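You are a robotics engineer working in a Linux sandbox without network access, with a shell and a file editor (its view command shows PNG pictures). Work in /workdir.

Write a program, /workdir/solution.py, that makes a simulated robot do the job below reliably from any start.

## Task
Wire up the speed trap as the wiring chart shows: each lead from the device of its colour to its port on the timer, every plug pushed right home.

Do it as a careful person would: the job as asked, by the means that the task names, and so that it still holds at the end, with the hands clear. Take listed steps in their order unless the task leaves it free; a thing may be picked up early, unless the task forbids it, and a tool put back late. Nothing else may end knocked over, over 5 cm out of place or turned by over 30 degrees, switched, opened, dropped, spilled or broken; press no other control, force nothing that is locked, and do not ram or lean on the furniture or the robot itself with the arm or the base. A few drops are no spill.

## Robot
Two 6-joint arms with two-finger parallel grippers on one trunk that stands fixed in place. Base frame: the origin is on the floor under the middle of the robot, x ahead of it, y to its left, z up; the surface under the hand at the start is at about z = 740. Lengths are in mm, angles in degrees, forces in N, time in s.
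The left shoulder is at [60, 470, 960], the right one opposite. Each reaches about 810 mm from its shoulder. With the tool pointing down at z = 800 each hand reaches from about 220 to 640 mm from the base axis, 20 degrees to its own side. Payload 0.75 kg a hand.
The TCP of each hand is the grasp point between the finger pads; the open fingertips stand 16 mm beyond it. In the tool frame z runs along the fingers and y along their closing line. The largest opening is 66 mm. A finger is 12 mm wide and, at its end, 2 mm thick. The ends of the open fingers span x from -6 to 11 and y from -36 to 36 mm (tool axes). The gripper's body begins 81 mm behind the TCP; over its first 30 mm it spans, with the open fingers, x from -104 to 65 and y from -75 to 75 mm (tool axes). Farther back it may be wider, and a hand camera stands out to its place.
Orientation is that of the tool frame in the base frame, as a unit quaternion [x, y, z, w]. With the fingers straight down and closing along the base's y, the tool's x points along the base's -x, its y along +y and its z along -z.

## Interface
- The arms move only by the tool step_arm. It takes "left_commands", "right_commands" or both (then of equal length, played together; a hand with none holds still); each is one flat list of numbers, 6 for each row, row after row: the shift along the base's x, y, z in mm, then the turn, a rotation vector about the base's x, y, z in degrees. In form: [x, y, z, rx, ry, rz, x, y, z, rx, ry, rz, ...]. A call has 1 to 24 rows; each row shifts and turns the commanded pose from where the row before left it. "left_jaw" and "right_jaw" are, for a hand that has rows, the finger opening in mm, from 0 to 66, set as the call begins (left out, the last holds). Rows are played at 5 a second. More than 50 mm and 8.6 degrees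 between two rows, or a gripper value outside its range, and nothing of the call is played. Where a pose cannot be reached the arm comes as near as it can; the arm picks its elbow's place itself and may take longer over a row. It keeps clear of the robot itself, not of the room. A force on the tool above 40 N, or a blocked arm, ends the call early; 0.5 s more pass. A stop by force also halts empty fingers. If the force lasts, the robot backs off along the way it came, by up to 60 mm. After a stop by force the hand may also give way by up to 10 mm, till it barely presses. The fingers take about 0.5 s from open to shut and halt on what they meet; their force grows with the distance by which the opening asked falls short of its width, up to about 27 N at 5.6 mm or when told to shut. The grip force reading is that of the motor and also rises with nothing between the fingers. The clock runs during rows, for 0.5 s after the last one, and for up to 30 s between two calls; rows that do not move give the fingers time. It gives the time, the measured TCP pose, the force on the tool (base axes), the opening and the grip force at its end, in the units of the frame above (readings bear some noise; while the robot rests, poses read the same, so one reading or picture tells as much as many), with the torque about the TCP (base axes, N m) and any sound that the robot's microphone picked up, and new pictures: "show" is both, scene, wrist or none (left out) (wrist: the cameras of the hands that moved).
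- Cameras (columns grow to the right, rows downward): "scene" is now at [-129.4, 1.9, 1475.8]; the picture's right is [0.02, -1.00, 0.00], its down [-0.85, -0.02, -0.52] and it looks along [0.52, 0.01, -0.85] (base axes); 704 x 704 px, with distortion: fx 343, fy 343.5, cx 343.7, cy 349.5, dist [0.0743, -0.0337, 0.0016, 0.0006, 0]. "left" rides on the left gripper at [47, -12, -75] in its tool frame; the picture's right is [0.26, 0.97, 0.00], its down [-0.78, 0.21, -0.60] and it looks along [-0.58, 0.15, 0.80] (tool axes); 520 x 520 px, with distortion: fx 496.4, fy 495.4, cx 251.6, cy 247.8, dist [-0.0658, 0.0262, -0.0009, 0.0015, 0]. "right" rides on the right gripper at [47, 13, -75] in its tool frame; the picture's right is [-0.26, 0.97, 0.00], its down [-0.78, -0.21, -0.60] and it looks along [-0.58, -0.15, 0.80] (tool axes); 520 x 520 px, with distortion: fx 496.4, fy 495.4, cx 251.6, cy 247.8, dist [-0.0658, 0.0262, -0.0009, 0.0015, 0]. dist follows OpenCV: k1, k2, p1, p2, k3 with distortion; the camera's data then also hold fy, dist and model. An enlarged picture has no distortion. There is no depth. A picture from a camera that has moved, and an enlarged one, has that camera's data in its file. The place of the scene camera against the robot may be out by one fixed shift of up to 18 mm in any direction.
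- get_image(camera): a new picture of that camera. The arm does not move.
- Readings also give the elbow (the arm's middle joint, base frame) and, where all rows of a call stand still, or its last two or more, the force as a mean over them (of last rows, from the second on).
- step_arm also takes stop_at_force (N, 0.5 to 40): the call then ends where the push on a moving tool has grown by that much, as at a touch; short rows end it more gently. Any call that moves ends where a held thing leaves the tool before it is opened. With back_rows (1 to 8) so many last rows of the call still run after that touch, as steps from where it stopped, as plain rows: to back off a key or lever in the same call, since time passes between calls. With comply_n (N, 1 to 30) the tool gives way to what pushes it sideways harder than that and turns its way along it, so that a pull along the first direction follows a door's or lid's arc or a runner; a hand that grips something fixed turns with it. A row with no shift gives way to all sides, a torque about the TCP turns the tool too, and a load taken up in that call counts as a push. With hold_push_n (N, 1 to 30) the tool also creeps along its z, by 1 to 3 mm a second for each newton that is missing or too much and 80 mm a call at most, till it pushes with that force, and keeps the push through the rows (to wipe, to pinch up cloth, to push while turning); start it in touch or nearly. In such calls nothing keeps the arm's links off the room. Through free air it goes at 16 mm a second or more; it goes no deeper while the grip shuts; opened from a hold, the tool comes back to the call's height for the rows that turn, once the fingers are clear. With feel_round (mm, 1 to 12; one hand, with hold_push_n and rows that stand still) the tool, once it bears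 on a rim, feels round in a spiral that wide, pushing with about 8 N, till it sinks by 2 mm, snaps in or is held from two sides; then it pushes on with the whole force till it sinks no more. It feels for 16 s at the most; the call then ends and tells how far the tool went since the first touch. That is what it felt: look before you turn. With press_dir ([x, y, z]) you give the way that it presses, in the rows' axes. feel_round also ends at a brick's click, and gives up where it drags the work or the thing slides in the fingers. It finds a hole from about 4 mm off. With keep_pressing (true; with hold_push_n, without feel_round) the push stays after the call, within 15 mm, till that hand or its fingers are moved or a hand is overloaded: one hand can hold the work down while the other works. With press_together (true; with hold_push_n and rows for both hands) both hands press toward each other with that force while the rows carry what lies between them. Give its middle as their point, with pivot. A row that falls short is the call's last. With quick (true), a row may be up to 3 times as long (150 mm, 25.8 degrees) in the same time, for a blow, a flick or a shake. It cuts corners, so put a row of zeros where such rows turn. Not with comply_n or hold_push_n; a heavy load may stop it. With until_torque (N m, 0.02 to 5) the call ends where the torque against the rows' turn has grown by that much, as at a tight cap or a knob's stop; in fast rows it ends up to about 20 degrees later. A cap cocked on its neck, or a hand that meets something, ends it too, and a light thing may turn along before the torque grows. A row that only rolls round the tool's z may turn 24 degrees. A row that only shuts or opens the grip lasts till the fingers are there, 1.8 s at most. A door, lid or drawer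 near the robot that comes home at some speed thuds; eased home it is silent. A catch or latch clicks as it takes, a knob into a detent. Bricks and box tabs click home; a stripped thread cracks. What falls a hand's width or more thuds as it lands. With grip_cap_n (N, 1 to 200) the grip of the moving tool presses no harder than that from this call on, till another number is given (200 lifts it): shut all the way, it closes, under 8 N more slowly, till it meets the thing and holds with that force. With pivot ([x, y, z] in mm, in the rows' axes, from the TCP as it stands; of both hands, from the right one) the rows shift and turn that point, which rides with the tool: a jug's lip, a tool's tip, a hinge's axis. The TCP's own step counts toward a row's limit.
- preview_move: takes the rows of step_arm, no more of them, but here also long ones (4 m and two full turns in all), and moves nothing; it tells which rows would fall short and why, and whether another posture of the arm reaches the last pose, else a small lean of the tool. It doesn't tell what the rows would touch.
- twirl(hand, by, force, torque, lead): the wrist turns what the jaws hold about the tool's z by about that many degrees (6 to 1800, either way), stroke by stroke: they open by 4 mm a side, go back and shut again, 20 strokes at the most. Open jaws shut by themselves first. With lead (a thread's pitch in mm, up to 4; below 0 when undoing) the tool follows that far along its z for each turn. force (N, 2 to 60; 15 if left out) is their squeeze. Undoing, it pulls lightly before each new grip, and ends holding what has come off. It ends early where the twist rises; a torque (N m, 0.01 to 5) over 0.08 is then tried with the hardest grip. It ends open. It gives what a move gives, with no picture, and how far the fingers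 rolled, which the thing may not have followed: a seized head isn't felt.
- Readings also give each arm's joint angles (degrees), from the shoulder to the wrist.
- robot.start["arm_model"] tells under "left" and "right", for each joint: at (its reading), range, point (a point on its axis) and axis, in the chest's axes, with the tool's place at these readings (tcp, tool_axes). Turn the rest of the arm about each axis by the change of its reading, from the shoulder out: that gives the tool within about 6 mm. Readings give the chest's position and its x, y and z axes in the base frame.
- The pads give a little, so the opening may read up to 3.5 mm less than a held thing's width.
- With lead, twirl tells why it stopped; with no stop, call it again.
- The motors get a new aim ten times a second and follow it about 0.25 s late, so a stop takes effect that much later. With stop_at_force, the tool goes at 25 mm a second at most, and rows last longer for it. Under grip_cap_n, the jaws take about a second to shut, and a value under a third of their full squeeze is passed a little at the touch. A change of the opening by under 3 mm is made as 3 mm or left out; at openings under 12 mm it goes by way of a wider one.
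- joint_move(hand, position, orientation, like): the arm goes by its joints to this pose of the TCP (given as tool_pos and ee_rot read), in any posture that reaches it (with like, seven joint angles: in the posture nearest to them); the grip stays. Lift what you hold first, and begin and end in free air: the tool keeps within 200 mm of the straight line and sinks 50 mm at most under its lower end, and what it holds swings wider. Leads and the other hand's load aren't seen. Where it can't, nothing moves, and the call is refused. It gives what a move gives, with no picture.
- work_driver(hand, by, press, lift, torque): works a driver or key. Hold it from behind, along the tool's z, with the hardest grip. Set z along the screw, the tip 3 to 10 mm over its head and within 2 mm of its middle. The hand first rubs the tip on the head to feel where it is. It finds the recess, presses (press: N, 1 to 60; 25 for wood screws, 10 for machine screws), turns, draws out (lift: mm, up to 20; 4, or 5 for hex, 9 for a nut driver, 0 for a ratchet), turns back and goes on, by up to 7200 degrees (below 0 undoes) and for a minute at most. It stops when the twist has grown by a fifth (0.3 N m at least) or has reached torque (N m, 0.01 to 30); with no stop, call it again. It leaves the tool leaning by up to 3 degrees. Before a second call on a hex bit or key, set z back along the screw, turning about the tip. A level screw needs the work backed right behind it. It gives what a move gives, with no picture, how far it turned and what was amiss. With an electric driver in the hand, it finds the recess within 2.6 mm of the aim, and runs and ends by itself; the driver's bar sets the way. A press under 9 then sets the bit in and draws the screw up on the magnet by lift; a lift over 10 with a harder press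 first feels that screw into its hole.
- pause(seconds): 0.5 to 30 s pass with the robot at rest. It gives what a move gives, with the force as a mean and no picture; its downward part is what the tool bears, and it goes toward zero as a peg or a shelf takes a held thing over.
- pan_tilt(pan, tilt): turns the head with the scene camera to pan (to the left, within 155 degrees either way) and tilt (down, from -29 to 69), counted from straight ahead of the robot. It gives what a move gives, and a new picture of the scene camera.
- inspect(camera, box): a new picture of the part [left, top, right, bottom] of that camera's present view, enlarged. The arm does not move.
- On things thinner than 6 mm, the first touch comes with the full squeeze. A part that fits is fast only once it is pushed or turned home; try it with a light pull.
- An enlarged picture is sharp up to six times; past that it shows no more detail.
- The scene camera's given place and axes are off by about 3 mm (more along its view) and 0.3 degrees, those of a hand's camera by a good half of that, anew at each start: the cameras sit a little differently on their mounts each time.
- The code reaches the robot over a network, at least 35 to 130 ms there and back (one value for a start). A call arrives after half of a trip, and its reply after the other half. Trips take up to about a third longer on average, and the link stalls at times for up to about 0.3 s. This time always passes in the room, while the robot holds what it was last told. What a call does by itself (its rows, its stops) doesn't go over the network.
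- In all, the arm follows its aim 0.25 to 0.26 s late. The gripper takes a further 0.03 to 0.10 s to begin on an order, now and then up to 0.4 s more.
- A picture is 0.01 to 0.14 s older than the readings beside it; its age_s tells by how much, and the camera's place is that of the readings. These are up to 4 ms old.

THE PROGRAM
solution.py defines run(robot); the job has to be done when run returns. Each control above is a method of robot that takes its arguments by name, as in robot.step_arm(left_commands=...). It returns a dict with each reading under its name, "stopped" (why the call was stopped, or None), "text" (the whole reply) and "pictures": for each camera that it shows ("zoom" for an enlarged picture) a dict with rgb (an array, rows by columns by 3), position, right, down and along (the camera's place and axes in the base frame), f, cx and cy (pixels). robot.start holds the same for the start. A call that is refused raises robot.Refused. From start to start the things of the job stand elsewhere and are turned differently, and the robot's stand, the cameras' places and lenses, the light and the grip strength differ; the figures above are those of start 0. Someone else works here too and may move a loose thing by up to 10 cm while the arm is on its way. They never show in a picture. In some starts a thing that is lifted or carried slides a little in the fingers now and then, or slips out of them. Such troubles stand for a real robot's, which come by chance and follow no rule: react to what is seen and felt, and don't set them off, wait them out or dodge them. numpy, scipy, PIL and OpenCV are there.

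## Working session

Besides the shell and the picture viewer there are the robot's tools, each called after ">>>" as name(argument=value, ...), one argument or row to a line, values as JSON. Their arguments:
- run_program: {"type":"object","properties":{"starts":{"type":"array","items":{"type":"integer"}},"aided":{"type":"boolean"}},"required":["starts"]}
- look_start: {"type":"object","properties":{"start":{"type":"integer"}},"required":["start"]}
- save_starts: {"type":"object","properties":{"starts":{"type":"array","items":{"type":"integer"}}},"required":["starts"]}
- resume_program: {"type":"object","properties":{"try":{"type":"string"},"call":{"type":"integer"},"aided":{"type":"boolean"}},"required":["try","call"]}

Start 0 reads:
t: 0.0
left_tool_pos: [344.4, 237.3, 1084.9]
left_ee_rot: [0.001, 1.0, 0.005, -0.005]
left_ft_force: [0.5, 0.2, 0.4]
left_torque: [-0.03, -0.02, 0.01]
left_gripper_width: 65.9
left_grip_force: 0.1
left_joint angles: [39.3, 2.3, 0.0, 82.5, 0.0, 96.1, 39.2]
left_elbow: [115.0, 424.9, 1257.0]
right_tool_pos: [334.9, -109.9, 1021.1]
right_ee_rot: [-0.002, 1.0, -0.006, -0.004]
right_ft_force: [0.5, 0.4, -0.6]
right_torque: [0.02, -0.02, 0.04]
right_gripper_width: 65.9
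right_grip_force: 0.1
right_joint angles: [52.6, 19.5, 0.0, 70.9, 0.0, 90.5, 52.4]
right_elbow: [155.1, -346.0, 1223.1]
chest position: [0.0, -0.1, 960.0]
chest axes: [[1.0, 0.0, 0.0], [0.0, 1.0, 0.0], [0.0, 0.0, 1.0]]
head pan, tilt: [1.4, 58.6]
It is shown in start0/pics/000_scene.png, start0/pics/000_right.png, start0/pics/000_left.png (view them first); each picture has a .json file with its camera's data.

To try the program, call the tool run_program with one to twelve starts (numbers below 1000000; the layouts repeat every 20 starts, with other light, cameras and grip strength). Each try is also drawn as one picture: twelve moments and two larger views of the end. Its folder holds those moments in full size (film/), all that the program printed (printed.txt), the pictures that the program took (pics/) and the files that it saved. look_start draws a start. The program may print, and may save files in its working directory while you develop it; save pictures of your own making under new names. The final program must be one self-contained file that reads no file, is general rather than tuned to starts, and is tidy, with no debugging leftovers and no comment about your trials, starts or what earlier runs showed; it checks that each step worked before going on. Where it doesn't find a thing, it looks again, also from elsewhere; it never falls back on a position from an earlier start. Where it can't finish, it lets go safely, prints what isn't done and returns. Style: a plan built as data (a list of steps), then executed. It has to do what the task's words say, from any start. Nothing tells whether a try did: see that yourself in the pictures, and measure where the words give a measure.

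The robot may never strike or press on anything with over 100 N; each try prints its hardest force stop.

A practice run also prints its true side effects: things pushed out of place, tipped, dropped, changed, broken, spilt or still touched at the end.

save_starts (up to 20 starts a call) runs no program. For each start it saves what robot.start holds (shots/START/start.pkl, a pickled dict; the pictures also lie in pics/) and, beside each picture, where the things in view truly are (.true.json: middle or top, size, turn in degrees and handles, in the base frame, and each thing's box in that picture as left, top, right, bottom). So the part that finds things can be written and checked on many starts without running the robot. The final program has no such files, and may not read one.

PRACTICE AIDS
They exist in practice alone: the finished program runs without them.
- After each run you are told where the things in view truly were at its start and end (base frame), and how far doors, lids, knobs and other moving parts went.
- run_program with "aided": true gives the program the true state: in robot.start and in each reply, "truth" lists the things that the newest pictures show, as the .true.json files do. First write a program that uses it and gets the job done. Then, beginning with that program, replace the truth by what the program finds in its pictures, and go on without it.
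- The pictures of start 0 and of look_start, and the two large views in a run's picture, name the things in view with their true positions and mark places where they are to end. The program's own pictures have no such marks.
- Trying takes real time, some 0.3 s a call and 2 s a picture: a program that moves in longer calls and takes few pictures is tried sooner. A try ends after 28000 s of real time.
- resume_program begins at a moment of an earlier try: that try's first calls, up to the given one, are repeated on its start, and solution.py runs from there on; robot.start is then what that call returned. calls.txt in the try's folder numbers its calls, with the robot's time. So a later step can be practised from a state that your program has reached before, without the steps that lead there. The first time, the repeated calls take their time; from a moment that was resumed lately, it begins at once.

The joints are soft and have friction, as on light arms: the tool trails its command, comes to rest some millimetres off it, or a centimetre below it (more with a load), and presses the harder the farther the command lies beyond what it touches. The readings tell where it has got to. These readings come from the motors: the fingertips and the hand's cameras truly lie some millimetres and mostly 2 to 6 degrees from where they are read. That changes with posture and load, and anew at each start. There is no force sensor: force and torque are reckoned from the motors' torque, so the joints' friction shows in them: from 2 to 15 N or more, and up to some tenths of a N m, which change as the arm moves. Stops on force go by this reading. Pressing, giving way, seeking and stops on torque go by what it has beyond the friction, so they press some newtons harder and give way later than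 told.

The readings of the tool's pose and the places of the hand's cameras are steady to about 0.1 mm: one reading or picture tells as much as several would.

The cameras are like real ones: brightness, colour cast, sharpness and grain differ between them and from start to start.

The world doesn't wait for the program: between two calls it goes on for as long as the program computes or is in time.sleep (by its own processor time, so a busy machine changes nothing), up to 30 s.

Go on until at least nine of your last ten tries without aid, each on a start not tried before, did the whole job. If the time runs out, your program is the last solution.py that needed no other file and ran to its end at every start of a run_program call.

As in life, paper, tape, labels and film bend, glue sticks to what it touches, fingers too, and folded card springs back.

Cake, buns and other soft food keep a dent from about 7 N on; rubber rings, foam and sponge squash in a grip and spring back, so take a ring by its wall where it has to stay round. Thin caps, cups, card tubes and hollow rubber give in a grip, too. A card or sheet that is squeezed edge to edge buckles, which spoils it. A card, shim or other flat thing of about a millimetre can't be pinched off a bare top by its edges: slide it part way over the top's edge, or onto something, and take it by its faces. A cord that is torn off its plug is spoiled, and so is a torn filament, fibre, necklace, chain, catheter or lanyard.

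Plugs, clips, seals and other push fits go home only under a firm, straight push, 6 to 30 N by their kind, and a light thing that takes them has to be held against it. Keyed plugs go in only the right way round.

```bash
cd /workdir; ls -laR . | head -60; cat start0/pics/*.json; nproc; free -g; python3 -c "import sys; print(sys.version)"; pip list 2>/dev/null
```

```text
.:
total 16
drwxr-xr-x  4 agent agent 4096 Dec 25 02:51 .
drwxr-xr-x 22 root  root  4096 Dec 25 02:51 ..
drwxr-xr-x  2 agent agent 4096 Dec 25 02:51 pics
drwxr-xr-x  3 agent agent 4096 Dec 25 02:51 start0

./pics:
total 8
drwxr-xr-x 2 agent agent 4096 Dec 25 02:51 .
drwxr-xr-x 4 agent agent 4096 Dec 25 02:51 ..

./start0:
total 12
drwxr-xr-x 3 agent agent 4096 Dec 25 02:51 .
drwxr-xr-x 4 agent agent 4096 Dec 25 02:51 ..
drwxr-xr-x 2 agent agent 4096 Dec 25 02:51 pics

./start0/pics:
total 1368
drwxr-xr-x 2 agent agent   4096 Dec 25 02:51 .
drwxr-xr-x 3 agent agent   4096 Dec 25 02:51 ..
-rw-r--r-- 1 agent agent    273 Jan  1  1970 000_left.json
-rw-r--r-- 1 agent agent 379620 Jan  1  1970 000_left.png
-rw-r--r-- 1 agent agent    276 Jan  1  1970 000_right.json
-rw-r--r-- 1 agent agent 417752 Jan  1  1970 000_right.png
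-rw-r--r-- 1 agent agent    272 Jan  1  1970 000_scene.json
-rw-r--r-- 1 agent agent 577858 Jan  1  1970 000_scene.png
{"position": [296.9, 225.1, 1161.4], "right": [-0.2551, 0.9669, 0.012], "down": [0.7816, 0.1989, 0.5912], "along": [0.5693, 0.1602, -0.8064], "f": 496.4, "cx": 251.6, "cy": 247.8, "fy": 495.4, "dist": [-0.0658, 0.0262, -0.0009, 0.0015, 0], "model": "radial", "age_s": 0.02}{"position": [287.8, -95.2, 1096.8], "right": [0.2521, 0.9676, -0.0142], "down": [0.7819, -0.195, 0.5922], "along": [0.5703, -0.1604, -0.8057], "f": 496.4, "cx": 251.6, "cy": 247.8, "fy": 495.4, "dist": [-0.0658, 0.0262, -0.0009, 0.0015, 0], "model": "radial", "age_s": 0.015}{"position": [-129.4, 1.9, 1475.8], "right": [0.0245, -0.9997, 0.0], "down": [-0.8531, -0.0209, -0.5214], "along": [0.5212, 0.0128, -0.8533], "f": 343.0, "cx": 343.7, "cy": 349.5, "fy": 343.5, "dist": [0.0743, -0.0337, 0.0016, 0.0006, 0], "model": "radial", "age_s": 0.02}2
               total        used        free      shared  buff/cache   available
Mem:               3           0           3           0           0           3
Swap:              0           0           0
3.13.15 (main, Aug  5 2026, 12:25:43) [GCC 15.3.0]
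```

View /workdir/start0/pics/000_scene.png

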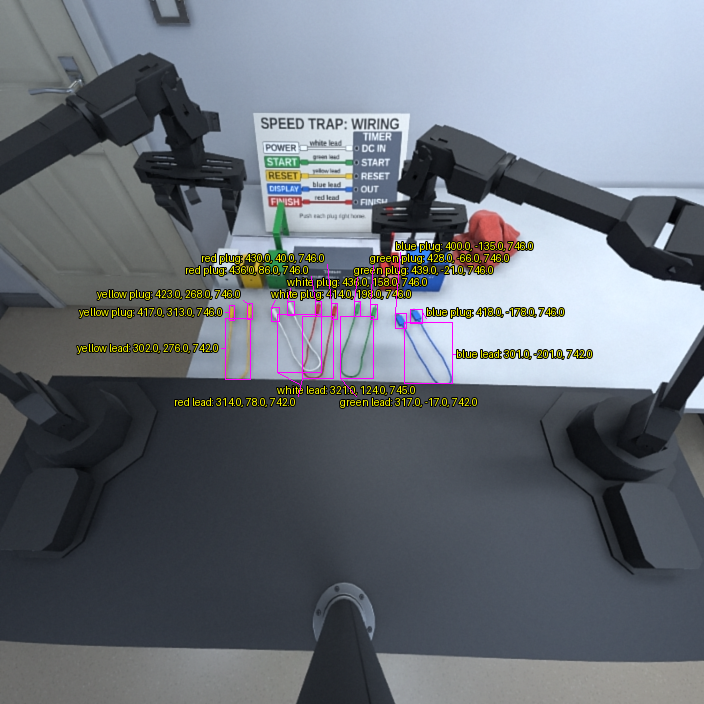

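View /workdir/start0/pics/000_right.png

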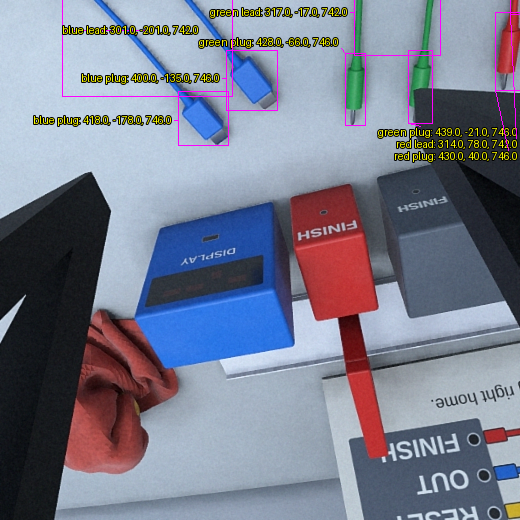

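View /workdir/start0/pics/000_left.png

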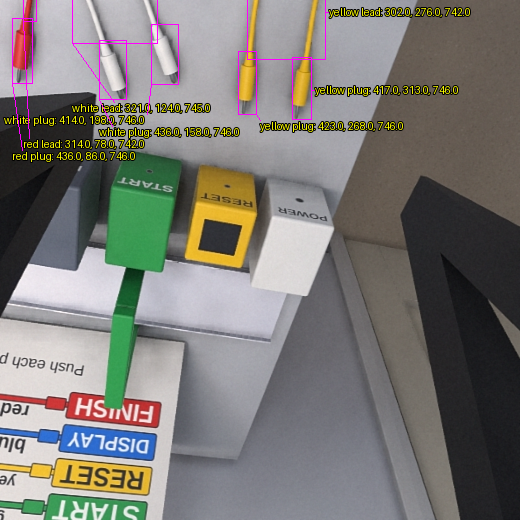

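>>> save_starts(
  starts=[0,1,2,3,4,5,6,7,8,9,10,11,12,13,14,15,16,17,18,19],
)

```text
shots/0: start.pkl, pics/000_scene.true.json, pics/000_right.true.json, pics/000_left.true.json
shots/1: start.pkl, pics/000_scene.true.json, pics/000_right.true.json, pics/000_left.true.json
shots/2: start.pkl, pics/000_scene.true.json, pics/000_right.true.json, pics/000_left.true.json
shots/3: start.pkl, pics/000_scene.true.json, pics/000_right.true.json, pics/000_left.true.json
shots/4: start.pkl, pics/000_scene.true.json, pics/000_right.true.json, pics/000_left.true.json
shots/5: start.pkl, pics/000_scene.true.json, pics/000_right.true.json, pics/000_left.true.json
shots/6: start.pkl, pics/000_scene.true.json, pics/000_right.true.json, pics/000_left.true.json
shots/7: start.pkl, pics/000_scene.true.json, pics/000_right.true.json, pics/000_left.true.json
shots/8: start.pkl, pics/000_scene.true.json, pics/000_right.true.json, pics/000_left.true.json
shots/9: start.pkl, pics/000_scene.true.json, pics/000_right.true.json, pics/000_left.true.json
shots/10: start.pkl, pics/000_scene.true.json, pics/000_right.true.json, pics/000_left.true.json
shots/11: start.pkl, pics/000_scene.true.json, pics/000_right.true.json, pics/000_left.true.json
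shots/12: start.pkl, pics/000_scene.true.json, pics/000_right.true.json, pics/000_left.true.json
shots/13: start.pkl, pics/000_scene.true.json, pics/000_right.true.json, pics/000_left.true.json
shots/14: start.pkl, pics/000_scene.true.json, pics/000_right.true.json, pics/000_left.true.json
shots/15: start.pkl, pics/000_scene.true.json, pics/000_right.true.json, pics/000_left.true.json
shots/16: start.pkl, pics/000_scene.true.json, pics/000_right.true.json, pics/000_left.true.json
shots/17: start.pkl, pics/000_scene.true.json, pics/000_right.true.json, pics/000_left.true.json
shots/18: start.pkl, pics/000_scene.true.json, pics/000_right.true.json, pics/000_left.true.json
shots/19: start.pkl, pics/000_scene.true.json, pics/000_right.true.json, pics/000_left.true.json
```

```bash
cd /workdir; ls shots shots/0 shots/0/pics; cat shots/0/pics/*scene.true.json; python3 -c "
import numpy, scipy, cv2, PIL; print(numpy.__version__, scipy.__version__, cv2.__version__, PIL.__version__)
import matplotlib"; fc-list | head
```

```text
shots:
0
1
10
11
12
13
14
15
16
17
18
19
2
3
4
5
6
7
8
9

shots/0:
pics
start.pkl

shots/0/pics:
000_left.json
000_left.png
000_left.true.json
000_right.json
000_right.png
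000_right.true.json
000_scene.json
000_scene.png
000_scene.true.json
{"time_s": 0.0, "things": [{"name": "white lead", "centre": [321.0, 124.0, 745.0], "corners": [[246.0, 99.0, 746.0], [263.0, 69.0, 747.0], [416.0, 149.0, 746.0], [395.0, 188.0, 746.0]], "top_z": 747.0, "box": [277, 314, 321, 372]}, {"name": "white plug", "centre": [414.0, 198.0, 746.0], "size": [12.0, 12.0, 48.0], "yaw": -61.0, "tilt": 90, "foot_top_z": [740.0, 752.0], "box": [271, 307, 279, 321]}, {"name": "white plug", "centre": [436.0, 158.0, 746.0], "size": [12.0, 12.0, 48.0], "yaw": -65.0, "tilt": 90, "foot_top_z": [740.0, 752.0], "box": [287, 301, 294, 315]}, {"name": "green lead", "centre": [317.0, -17.0, 742.0], "corners": [[237.0, -19.0, 742.0], [405.0, -61.0, 746.0], [415.0, -16.0, 746.0], [245.0, 14.0, 742.0]], "top_z": 746.0, "box": [340, 316, 373, 378]}, {"name": "green plug", "centre": [439.0, -21.0, 746.0], "size": [12.0, 12.0, 52.0], "yaw": -103.0, "tilt": 90, "foot_top_z": [740.0, 752.0], "box": [354, 301, 360, 316]}, {"name": "green plug", "centre": [428.0, -66.0, 746.0], "size": [12.0, 12.0, 52.0], "yaw": -103.0, "tilt": 90, "foot_top_z": [740.0, 752.0], "box": [370, 304, 377, 319]}, {"name": "yellow lead", "centre": [302.0, 276.0, 742.0], "corners": [[222.0, 286.0, 742.0], [229.0, 250.0, 742.0], [399.0, 265.0, 746.0], [393.0, 311.0, 746.0]], "top_z": 746.0, "box": [225, 318, 250, 379]}, {"name": "yellow plug", "centre": [417.0, 313.0, 746.0], "size": [12.0, 12.0, 52.0], "yaw": -83.0, "tilt": 90, "foot_top_z": [740.0, 752.0], "box": [229, 305, 234, 320]}, {"name": "yellow plug", "centre": [423.0, 268.0, 746.0], "size": [12.0, 12.0, 52.0], "yaw": -83.0, "tilt": 90, "foot_top_z": [740.0, 752.0], "box": [247, 303, 252, 319]}, {"name": "blue lead", "centre": [301.0, -201.0, 742.0], "corners":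 [[220.0, -216.0, 742.0], [228.0, -244.0, 742.0], [398.0, -186.0, 746.0], [380.0, -143.0, 746.0]], "top_z": 746.0, "box": [404, 322, 452, 383]}, {"name": "blue plug", "centre": [400.0, -135.0, 746.0], "size": [18.0, 12.0, 47.0], "yaw": -68.0, "tilt": 90, "foot_top_z": [740.0, 752.0], "box": [395, 313, 406, 328]}, {"name": "blue plug", "centre": [418.0, -178.0, 746.0], "size": [18.0, 12.0, 47.0], "yaw": -68.0, "tilt": 90, "foot_top_z": [740.0, 752.0], "box": [410, 309, 422, 323]}, {"name": "red lead", "centre": [314.0, 78.0, 742.0], "corners": [[235.0, 66.0, 742.0], [406.0, 43.0, 746.0], [412.0, 89.0, 746.0], [236.0, 103.0, 742.0]], "top_z": 746.0, "box": [302, 316, 333, 378]}, {"name": "red plug", "centre": [436.0, 86.0, 746.0], "size": [12.0, 12.0, 52.0], "yaw": -97.0, "tilt": 90, "foot_top_z": [740.0, 752.0], "box": [315, 301, 321, 316]}, {"name": "red plug", "centre": [430.0, 40.0, 746.0], "size": [12.0, 12.0, 52.0], "yaw": -98.0, "tilt": 90, "foot_top_z": [740.0, 752.0], "box": [331, 303, 337, 319]}]}2.3.5 1.16.1 4.12.0 12.3.0Traceback (most recent call last):
  File "<string>", line 3, in <module>
    import matplotlib
ModuleNotFoundError: No module named 'matplotlib'
bash: fc-list: command not found
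```

```bash
cd /workdir; mkdir -p tmp; cat > tmp/mont.py <<'E'
import cv2, numpy as np, pickle
for g in range(0,20,6):
    ims=[]
    for s in range(g,min(g+6,20)):
        im=cv2.imread(f'shots/{s}/pics/000_scene.png')
        c=im[70:400,150:560]
        c=cv2.resize(c,None,fx=1.6,fy=1.6,interpolation=cv2.INTER_CUBIC)
        cv2.putText(c,str(s),(5,25),0,1,(0,0,255),2)
        ims.append(c)
    while len(ims)<6: ims.append(np.zeros_like(ims[0]))
    cv2.imwrite(f'tmp/m{g}.png',np.vstack([np.hstack(ims[:3]),np.hstack(ims[3:])]))
d=pickle.load(open('shots/0/start.pkl','rb'))
for k,v in d.items():
    if k=='pictures':
        for c,p in v.items(): print(c,{a:(b if a!='rgb' else b.shape) for a,b in p.items()})
    else: print(k,repr(v))
E
python3 tmp/mont.py
```

```text
stopped None
text 't: 0.0\nleft_tool_pos: [344.4, 237.3, 1084.9]\nleft_ee_rot: [0.001, 1.0, 0.005, -0.005]\nleft_ft_force: [0.5, 0.2, 0.4]\nleft_torque: [-0.03, -0.02, 0.01]\nleft_gripper_width: 65.9\nleft_grip_force: 0.1\nleft_joint angles: [39.3, 2.3, 0.0, 82.5, 0.0, 96.1, 39.2]\nleft_elbow: [115.0, 424.9, 1257.0]\nright_tool_pos: [334.9, -109.9, 1021.1]\nright_ee_rot: [-0.002, 1.0, -0.006, -0.004]\nright_ft_force: [0.5, 0.4, -0.6]\nright_torque: [0.02, -0.02, 0.04]\nright_gripper_width: 65.9\nright_grip_force: 0.1\nright_joint angles: [52.6, 19.5, 0.0, 70.9, 0.0, 90.5, 52.4]\nright_elbow: [155.1, -346.0, 1223.1]\nchest position: [0.0, -0.1, 960.0]\nchest axes: [[1.0, 0.0, 0.0], [0.0, 1.0, 0.0], [0.0, 0.0, 1.0]]\nhead pan, tilt: [1.4, 58.6]'
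t 0.0
left_tool_pos [344.4, 237.3, 1084.9]
left_ee_rot [0.001, 1.0, 0.005, -0.005]
left_ft_force [0.5, 0.2, 0.4]
left_torque [-0.03, -0.02, 0.01]
left_gripper_width 65.9
left_grip_force 0.1
left_joint angles [39.3, 2.3, 0.0, 82.5, 0.0, 96.1, 39.2]
left_elbow [115.0, 424.9, 1257.0]
right_tool_pos [334.9, -109.9, 1021.1]
right_ee_rot [-0.002, 1.0, -0.006, -0.004]
right_ft_force [0.5, 0.4, -0.6]
right_torque [0.02, -0.02, 0.04]
right_gripper_width 65.9
right_grip_force 0.1
right_joint angles [52.6, 19.5, 0.0, 70.9, 0.0, 90.5, 52.4]
right_elbow [155.1, -346.0, 1223.1]
chest position [0.0, -0.1, 960.0]
chest axes [[1.0, 0.0, 0.0], [0.0, 1.0, 0.0], [0.0, 0.0, 1.0]]
head pan, tilt [1.4, 58.6]
scene {'position': array([-129.4,    1.9, 1475.8]), 'right': array([ 0.0245, -0.9997,  0.    ]), 'down': array([-0.8531, -0.0209, -0.5214]), 'along': array([ 0.5212,  0.0128, -0.8533]), 'f': 343.0, 'cx': 343.7, 'cy': 349.5, 'fy': 343.5, 'dist': array([ 0.0743, -0.0337,  0.0016,  0.0006,  0.    ]), 'model': 'radial', 'age_s': 0.02, 'rgb': (704, 704, 3)}
right {'position': array([ 287.8,  -95.2, 1096.8]), 'right': array([ 0.2521,  0.9676, -0.0142]), 'down': array([ 0.7819, -0.195 ,  0.5922]), 'along': array([ 0.5703, -0.1604, -0.8057]), 'f': 496.4, 'cx': 251.6, 'cy': 247.8, 'fy': 495.4, 'dist': array([-0.0658,  0.0262, -0.0009,  0.0015,  0.    ]), 'model': 'radial', 'age_s': 0.015, 'rgb': (520, 520, 3)}
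left {'position': array([ 296.9,  225.1, 1161.4]), 'right': array([-0.2551,  0.9669,  0.012 ]), 'down': array([0.7816, 0.1989, 0.5912]), 'along': array([ 0.5693,  0.1602, -0.8064]), 'f': 496.4, 'cx': 251.6, 'cy': 247.8, 'fy': 495.4, 'dist': array([-0.0658,  0.0262, -0.0009,  0.0015,  0.    ]), 'model': 'radial', 'age_s': 0.02, 'rgb': (520, 520, 3)}
arm_model {'left': {'at': [39.31, 2.31, 0.0, 82.47, -0.04, 96.05, 39.16], 'range': [[-175.0, 175.0], [-104.0, 70.0], [0.0, 0.0], [2.0, 178.0], [-175.0, 175.0], [-105.0, 126.0], [-175.0, 175.0]], 'point': [[60.0, 470.0, -48.0], [60.0, 470.0, 0.0], [60.0, 470.0, 0.0], [115.4, 424.6, 297.4], [269.5, 298.5, 315.5], [346.6, 235.4, 324.6], [345.4, 236.4, 219.9]], 'axis': [[0.0, 0.0, -1.0], [0.6335, 0.7737, 0.0], [0.0, 0.0, 0.0], [0.6335, 0.7737, 0.0], [-0.7705, 0.6309, -0.091], [0.6335, 0.7738, 0.0006], [0.0108, -0.0097, 0.9999]], 'slides': [False, False, False, False, False, False, False], 'tcp': [344.5, 237.3, 124.9], 'tool_axes': [[-0.9999, 0.0018, 0.0101], [0.0019, 1.0, 0.0096], [-0.01, 0.0097, -0.9999]]}, 'right': {'at': [52.63, 19.47, 0.0, 70.95, 0.03, 90.5, 52.4], 'range': [[-175.0, 175.0], [-104.0, 70.0], [0.0, 0.0], [2.0, 178.0], [-175.0, 175.0], [-105.0, 126.0], [-175.0, 175.0]], 'point': [[60.0, -470.0, -48.1], [60.0, -470.0, 0.0], [60.0, -470.0, 0.0], [154.8, -345.9, 263.0], [276.2, -187.0, 261.5], [336.9, -107.5, 260.8], [335.8, -108.8, 156.1]], 'axis': [[0.0, 0.0, 1.0], [-0.7947, 0.6069, 0.0], [0.0, 0.0, 0.0], [-0.7947, 0.6069, 0.0], [0.6069, 0.7947, -0.0073], [-0.7947, 0.607, 0.0005], [-0.0102, -0.0124, -0.9999]], 'slides': [False, False, False, False, False, False, False], 'tcp': [334.9, -110.0, 61.1], 'tool_axes': [[-1.0, -0.0032, 0.0094], [-0.0033, 0.9999, -0.0124], [-0.0094, -0.0124, -0.9999]]}}
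```

View /workdir/tmp/m0.png

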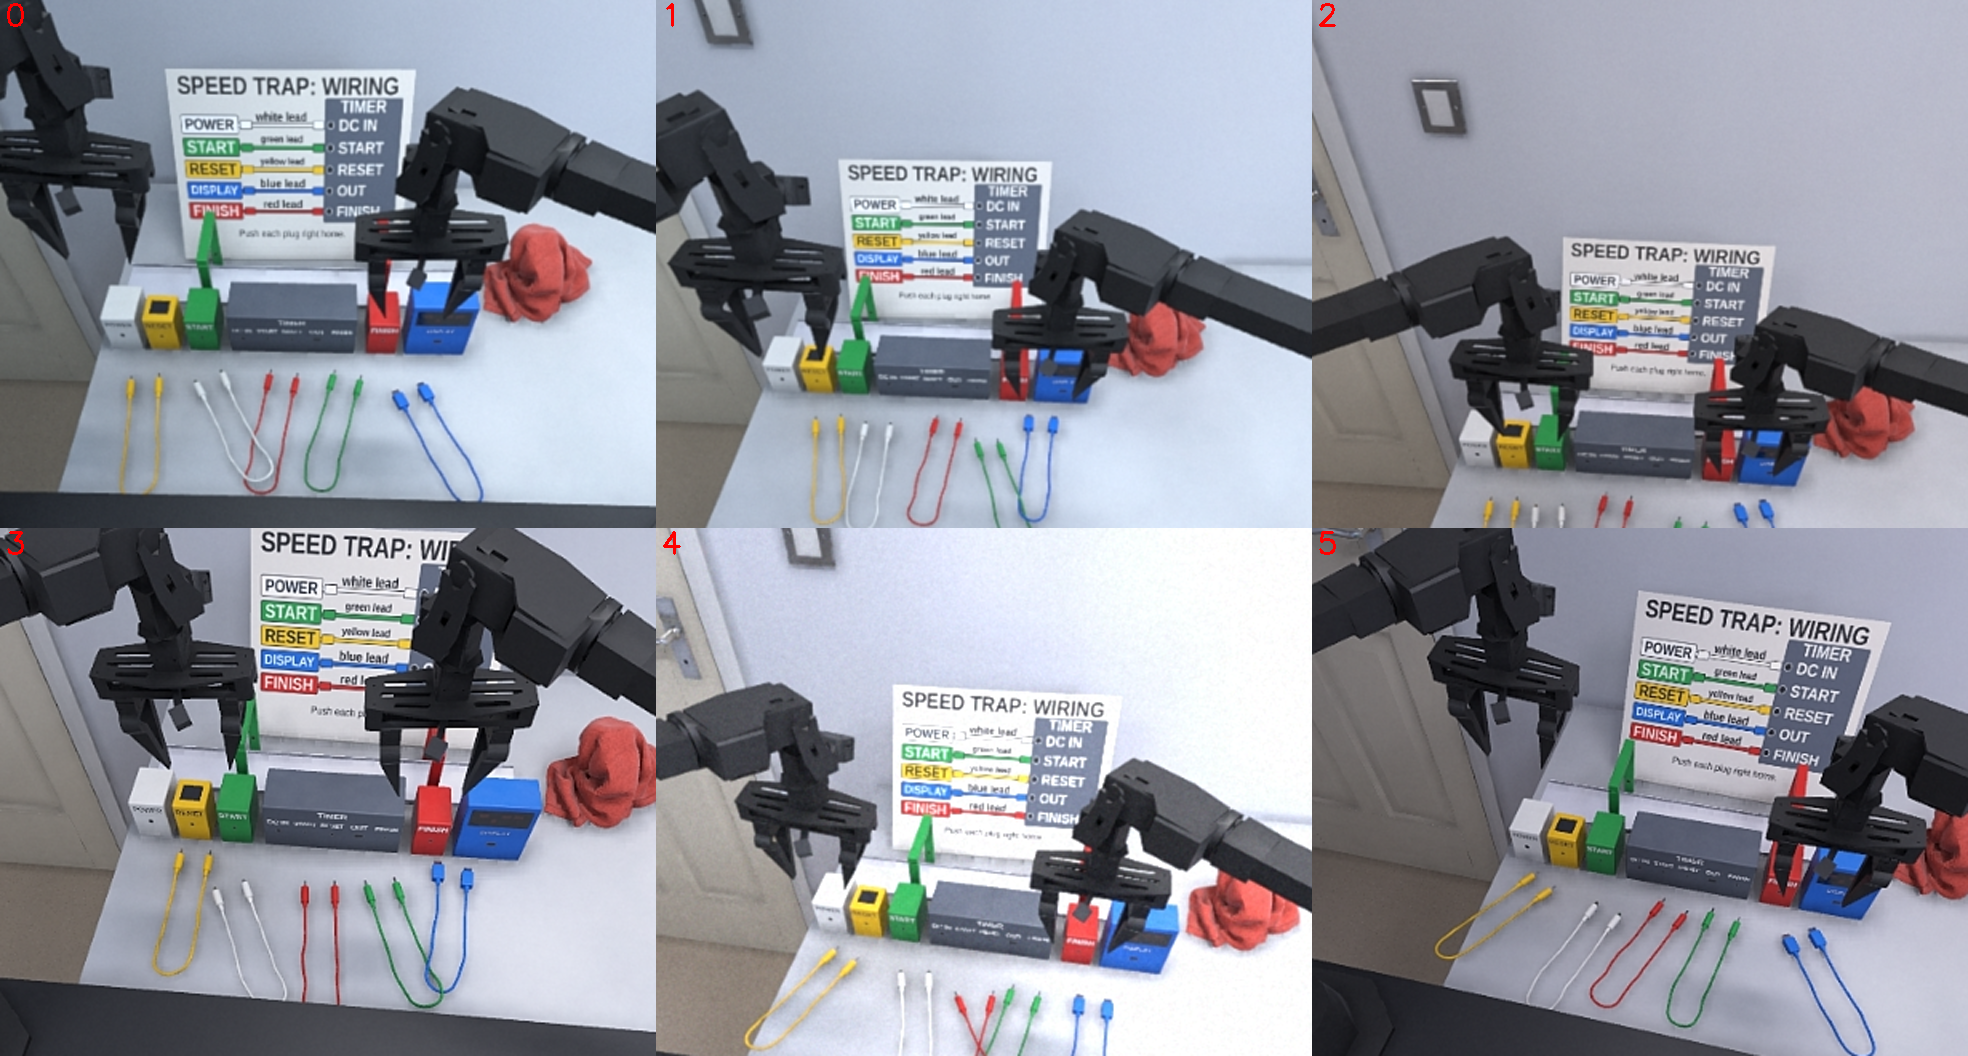

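View /workdir/tmp/m6.png

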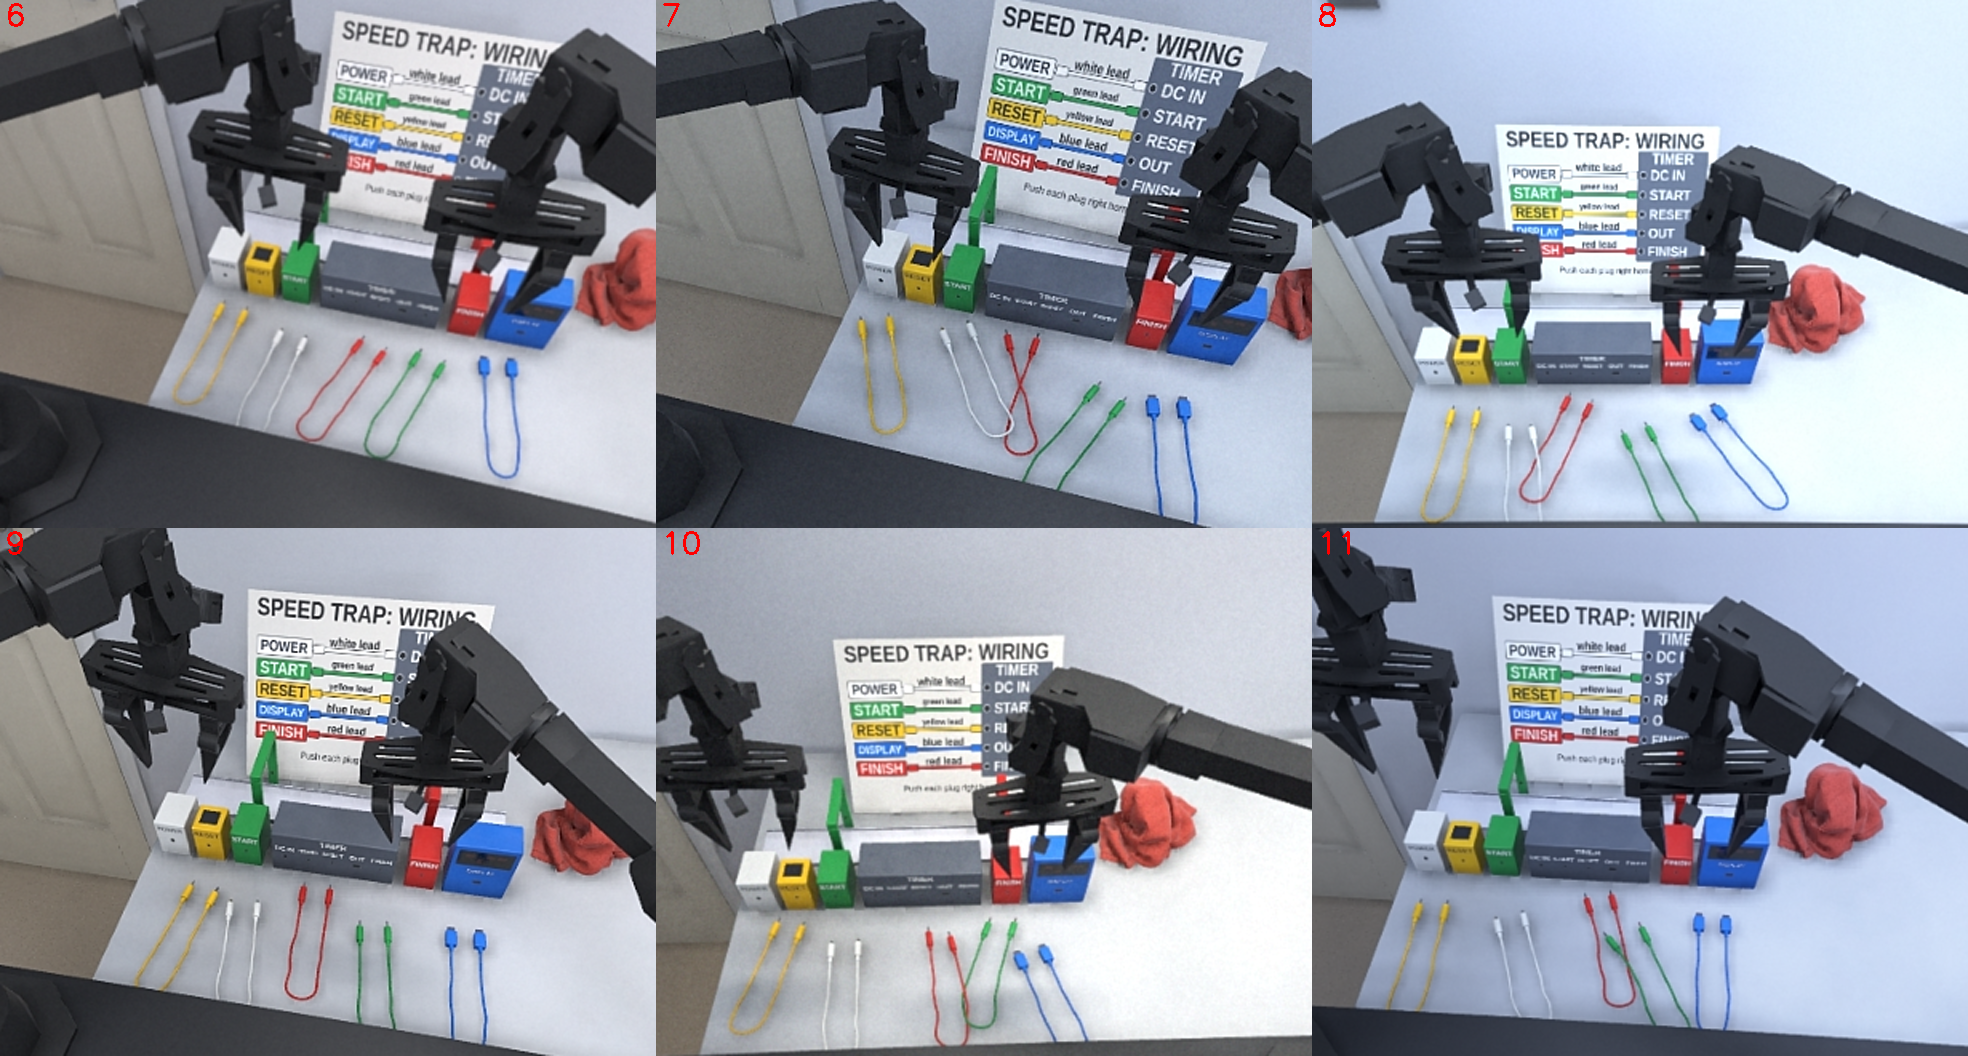

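View /workdir/tmp/m12.png

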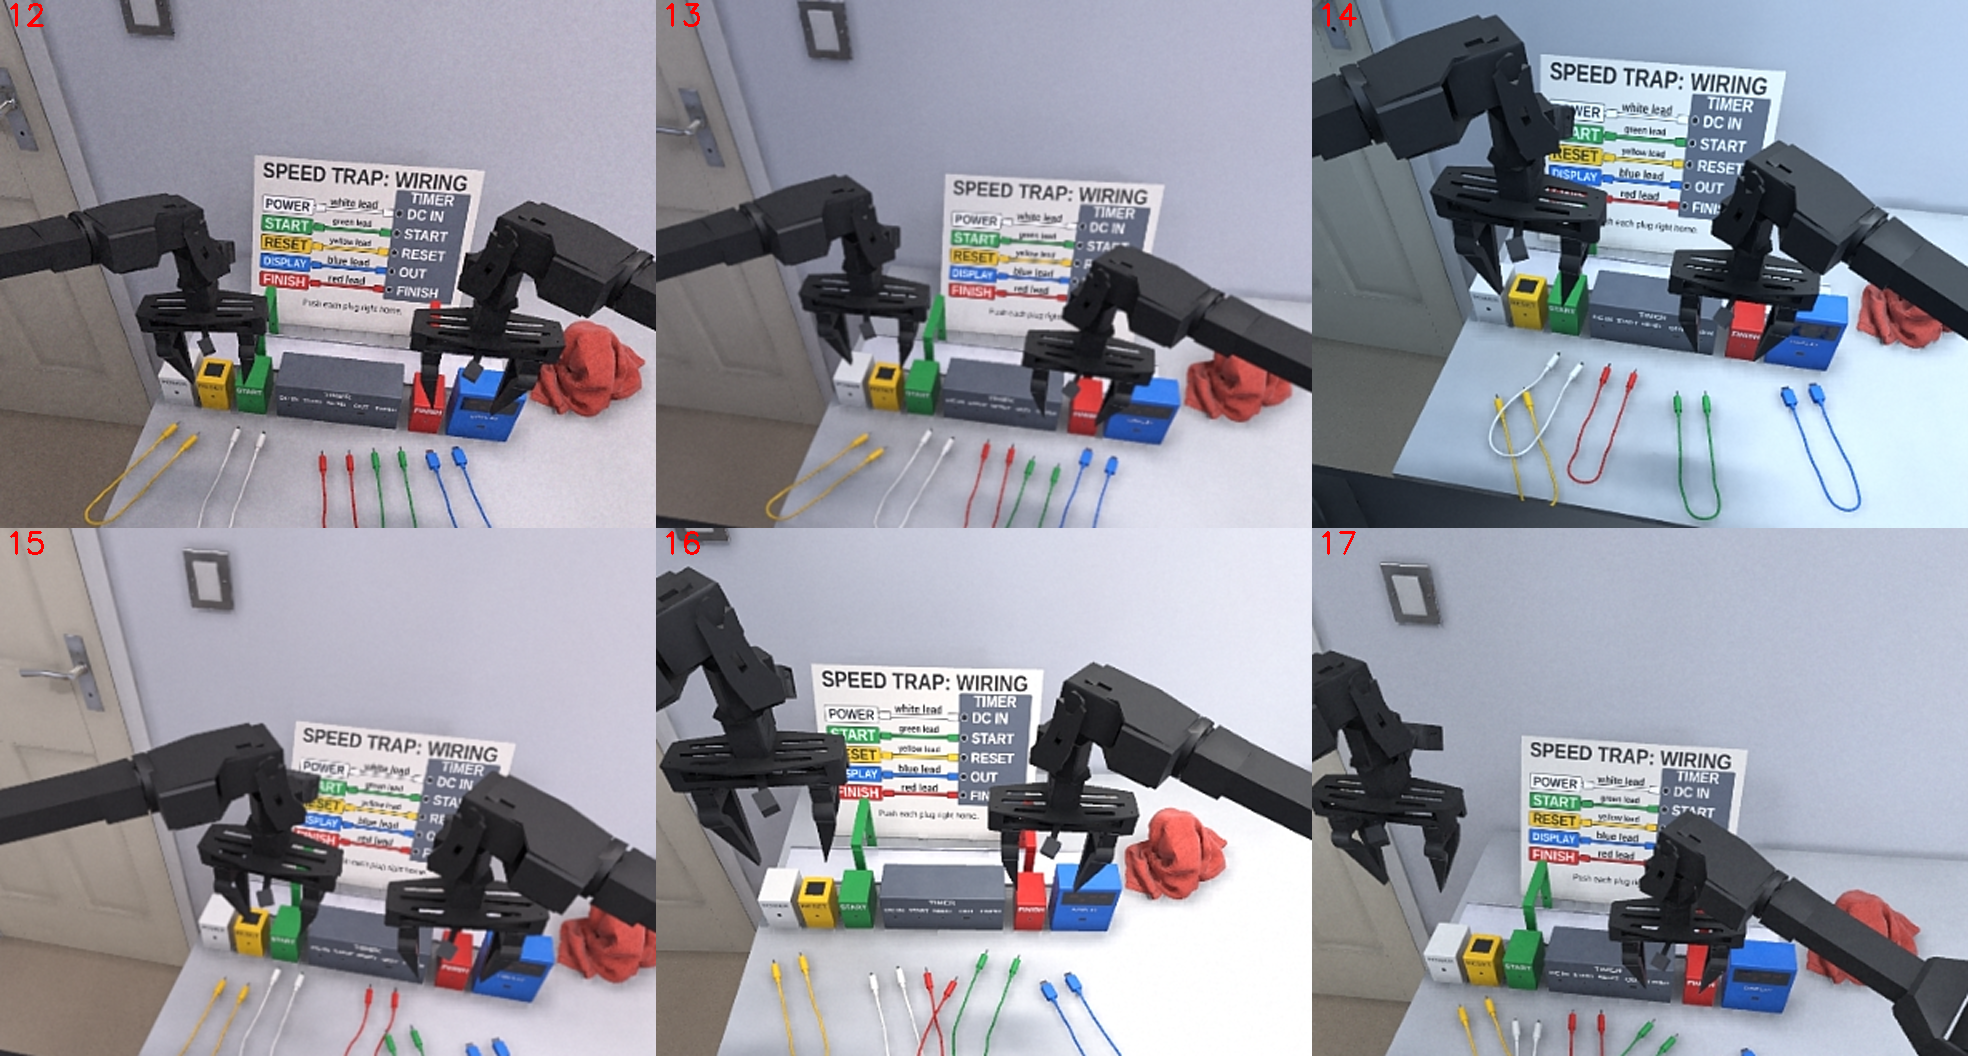

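```bash
cd /workdir; cat > tmp/l.py <<'E'
import json,pickle,numpy as np
for s in range(20):
    d=pickle.load(open(f'shots/{s}/start.pkl','rb'))
    print(s,d['left_tool_pos'],d['right_tool_pos'],d['head pan, tilt'],d['pictures']['scene']['position'],d['pictures']['scene']['f'],d['pictures']['left']['f'], d['chest position'])
    t=json.load(open(f'shots/{s}/pics/000_scene.true.json'))['things']
    print('   ',' '.join(f"{x['name'][0]}({x['centre'][0]:.0f},{x['centre'][1]:.0f},{x['centre'][2]:.0f};{x['yaw']+90:.0f})" for x in t if 'plug' in x['name']), [x['name'] for x in t if 'plug' not in x['name'] and 'lead' not in x['name']])
E
python3 tmp/l.py
```

```text
0 [344.4, 237.3, 1084.9] [334.9, -109.9, 1021.1] [1.4, 58.6] [-129.4    1.9 1475.8] 343.0 496.4 [0.0, -0.1, 960.0]
    w(414,198,746;29) w(436,158,746;25) g(439,-21,746;-13) g(428,-66,746;-13) y(417,313,746;7) y(423,268,746;7) b(400,-135,746;22) b(418,-178,746;22) r(436,86,746;-7) r(430,40,746;-8) []
1 [286.3, 208.1, 1113.4] [341.4, -87.2, 1008.7] [3.4, 53.1] [-122.3    5.1 1483.6] 319.5 496.4 [-0.1, -0.0, 960.0]
    w(460,217,746;0) w(461,171,746;0) g(431,4,746;17) g(432,-36,746;17) y(466,308,746;12) y(475,263,746;12) b(494,-87,746;-4) b(492,-132,746;-8) r(483,89,746;-8) r(476,43,746;-8) []
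2 [315.5, 158.3, 1049.6] [334.9, -109.0, 985.8] [4.8, 47.2] [-115.6    7.6 1492.7] 326.5 496.4 [-0.0, 0.1, 960.0]
    w(397,210,746;7) w(403,164,746;7) g(391,-37,746;-7) g(386,-83,746;-7) y(406,294,746;5) y(410,248,746;5) b(432,-146,746;14) b(443,-191,746;14) r(435,95,746;-8) r(429,49,746;-8) []
3 [368.0, 197.5, 1036.6] [346.4, -65.9, 1037.5] [5.5, 60.8] [-132.8    7.  1472.8] 365.3 496.4 [-0.0, -0.0, 960.0]
    w(386,212,746;24) w(405,170,746;24) g(418,-18,746;17) g(427,-63,746;17) y(453,286,746;1) y(454,240,746;1) b(466,-124,746;0) b(456,-168,746;-4) r(407,80,746;6) r(412,34,746;6) []
4 [355.8, 296.7, 1025.9] [349.7, -38.1, 984.5] [9.9, 52.1] [-122.2   14.7 1485.1] 340.1 496.4 [0.1, -0.0, 960.2]
    w(412,235,746;16) w(418,188,746;13) g(413,49,746;-10) g(405,3,746;-10) y(445,374,746;-23) y(427,331,746;-23) b(412,-66,746;-2) b(410,-112,746;-2) r(383,127,746;209) r(392,77,746;177) []
5 [390.0, 263.7, 1066.2] [333.4, -113.5, 985.9] [13.5, 58.7] [-131.7   18.  1475.7] 336.4 496.4 [0.0, -0.0, 960.1]
    w(415,196,746;-17) w(401,152,746;-17) g(446,-2,746;-11) g(437,-47,746;-11) y(458,323,746;-33) y(433,284,746;-33) b(423,-141,746;29) b(446,-181,746;29) r(448,87,746;-21) r(432,44,746;-21) []
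6 [309.5, 170.8, 1070.4] [280.1, -68.8, 1066.6] [14.1, 63.0] [-137.8   17.4 1470.1] 317.9 496.4 [0.1, 0.1, 959.9]
    w(412,210,746;-6) w(407,164,746;-6) g(429,-36,746;-17) g(416,-80,746;-17) y(447,331,746;-5) y(443,285,746;-5) b(440,-154,746;8) b(447,-199,746;8) r(432,68,746;-19) r(417,24,746;-19) []
7 [357.2, 215.4, 1013.2] [342.1, -85.3, 1012.3] [15.1, 61.9] [-136.7   19.  1471.4] 347.2 496.4 [0.1, 0.0, 959.9]
    w(439,204,746;33) w(464,167,746;34) g(396,-44,746;-23) g(377,-87,746;-23) y(423,344,746;25) y(443,302,746;25) b(392,-138,746;11) b(400,-183,746;11) r(458,103,746;204) r(461,60,746;177) []
8 [316.9, 157.5, 1067.7] [335.1, -108.4, 1016.5] [0.1, 56.5] [-1.2660e+02  1.0000e-01  1.4787e+03] 316.5 496.4 [-0.1, -0.1, 960.0]
    w(387,194,746;7) w(386,151,747;15) g(374,-14,746;22) g(391,-57,746;22) y(426,302,746;-3) y(424,256,746;-3) b(412,-144,746;30) b(435,-184,746;30) r(458,97,746;-19) r(442,56,746;-19) []
9 [334.3, 251.3, 1083.9] [352.6, -19.5, 1012.0] [10.3, 58.6] [-130.6   14.  1475.9] 335.1 496.4 [0.1, 0.2, 959.8]
    w(394,256,746;8) w(400,210,746;8) g(387,30,746;8) g(393,-15,746;8) y(420,337,746;-8) y(413,292,746;-8) b(402,-119,746;4) b(405,-165,746;4) r(452,140,746;3) r(455,94,746;3) []
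10 [355.1, 219.2, 1047.9] [331.9, -117.3, 1020.2] [-1.9, 56.7] [-126.9   -2.7 1478.4] 322.9 496.4 [0.1, 0.1, 960.0]
    w(405,206,746;3) w(407,160,746;3) g(446,-67,746;-20) g(444,-113,746;-18) y(458,309,746;-12) y(449,264,746;-12) b(372,-121,746;15) b(384,-166,746;15) r(428,36,746;5) r(416,-3,746;11) []
11 [329.1, 258.9, 1115.6] [283.7, -49.9, 1061.4] [3.6, 58.7] [-129.7    4.8 1475.7] 329.4 496.4 [0.0, -0.1, 960.0]
    w(386,242,746;21) w(403,199,746;21) g(368,46,747;37) g(390,-7,746;24) y(412,384,746;1) y(413,338,746;1) b(417,-100,746;-1) b(416,-146,746;-1) r(446,94,746;19) r(456,51,746;16) []
12 [367.4, 197.3, 986.6] [335.5, -107.8, 1016.8] [8.2, 52.8] [-122.7   12.1 1484. ] 335.3 496.4 [0.1, -0.0, 960.1]
    w(444,218,746;-6) w(439,172,746;-6) g(431,-29,746;11) g(440,-74,746;11) y(442,334,746;-26) y(422,292,746;-26) b(442,-125,746;18) b(456,-169,746;18) r(411,59,746;10) r(419,13,746;10) []
13 [362.4, 207.4, 1023.7] [346.6, -60.6, 984.3] [9.7, 52.7] [-122.8   14.4 1484.3] 318.7 496.4 [0.1, 0.1, 959.9]
    w(448,178,746;-16) w(435,133,746;-16) g(414,-20,746;-10) g(406,-66,746;-10) y(424,294,746;-36) y(397,257,746;-36) b(449,-117,746;-14) b(438,-161,746;-14) r(438,63,746;-4) r(434,17,746;-4) []
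14 [299.7, 188.4, 1078.9] [352.3, -19.9, 984.3] [11.1, 57.1] [-128.8   15.3 1478. ] 353.5 496.4 [0.1, 0.1, 960.1]
    w(484,255,746;-17) w(470,211,746;-17) g(438,33,746;12) g(447,-12,746;12) y(376,313,746;30) y(399,273,746;30) b(483,-142,746;21) b(499,-185,746;21) r(475,161,746;-5) r(471,115,746;-5) []
15 [315.4, 159.3, 1052.7] [283.3, -54.4, 1043.3] [12.8, 50.7] [-121.4   19.4 1487.2] 318.3 496.4 [0.0, 0.1, 960.1]
    w(462,207,746;-5) w(458,162,746;-5) g(366,-17,746;24) g(385,-59,746;24) y(416,299,746;-6) y(412,253,746;-6) b(372,-154,746;25) b(391,-196,746;25) r(455,31,746;2) r(457,-15,746;2) []
16 [303.4, 181.5, 1114.5] [340.5, -90.9, 1040.3] [1.0, 55.5] [-1.2520e+02  1.3000e+00  1.4802e+03] 326.4 496.4 [0.0, -0.2, 960.1]
    w(382,160,746;18) w(395,116,746;18) g(433,-24,746;-20) g(423,-80,746;-19) y(405,328,746;22) y(422,285,746;22) b(370,-135,746;23) b(388,-177,746;23) r(390,68,747;193) r(375,30,746;156) []
17 [371.6, 298.7, 1095.1] [351.8, -9.5, 984.0] [6.7, 48.1] [-116.9   10.5 1491.3] 347.0 496.4 [0.2, 0.0, 959.9]
    w(415,240,746;17) w(414,204,746;6) g(442,26,746;-31) g(417,-13,746;-34) y(435,336,746;31) y(458,296,746;32) b(379,-103,746;28) b(401,-143,746;28) r(443,151,746;8) r(447,102,746;9) []
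18 [348.0, 231.0, 1010.1] [347.6, -55.5, 984.5] [12.6, 52.8] [-123.9   18.6 1484.1] 316.7 496.4 [0.1, -0.2, 959.9]
    w(418,209,746;34) w(444,170,746;34) g(472,13,746;-22) g(457,-29,746;-22) y(478,394,746;1) y(479,348,746;1) b(507,-102,746;-5) b(503,-148,746;-5) r(485,113,746;8) r(500,71,746;14) []
19 [271.2, 99.6, 1073.0] [376.0, -179.3, 985.5] [-7.5, 52.6] [-122.4  -11.1 1484.3] 350.1 496.4 [-0.0, 0.0, 959.9]
    w(437,102,746;-11) w(450,57,746;-5) g(432,-136,746;5) g(436,-181,746;5) y(438,220,746;19) y(453,176,746;19) b(445,-222,746;6) b(450,-268,746;6) r(422,-15,746;-26) r(400,-52,746;-33) []
```

```bash
cd /workdir; cat > solution.py <<'E'
import numpy as np, time, os, sys, pickle
def run(robot):
    print(os.getcwd(), sys.version, os.cpu_count())
    t=time.time()
    r=robot.step_arm(left_commands=[-10,30,0,0,0,0]*5+[0]*12, right_commands=[-10,-45,10,0,0,0]*5+[0]*12, show="scene")
    print(r['text'], time.time()-t)
    print({k:v for k,v in r.items() if k not in('pictures','text')})
    for box in ([200,210,317,327],[275,210,392,327],[350,210,467,327],[200,100,470,370]):
        r=robot.inspect(camera="scene",box=box)
        print(r['text'], time.time()-t)
        print({a:(b if a!='rgb' else b.shape) for a,b in r['pictures']['zoom'].items()})
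E
```

```text
(no output)
```

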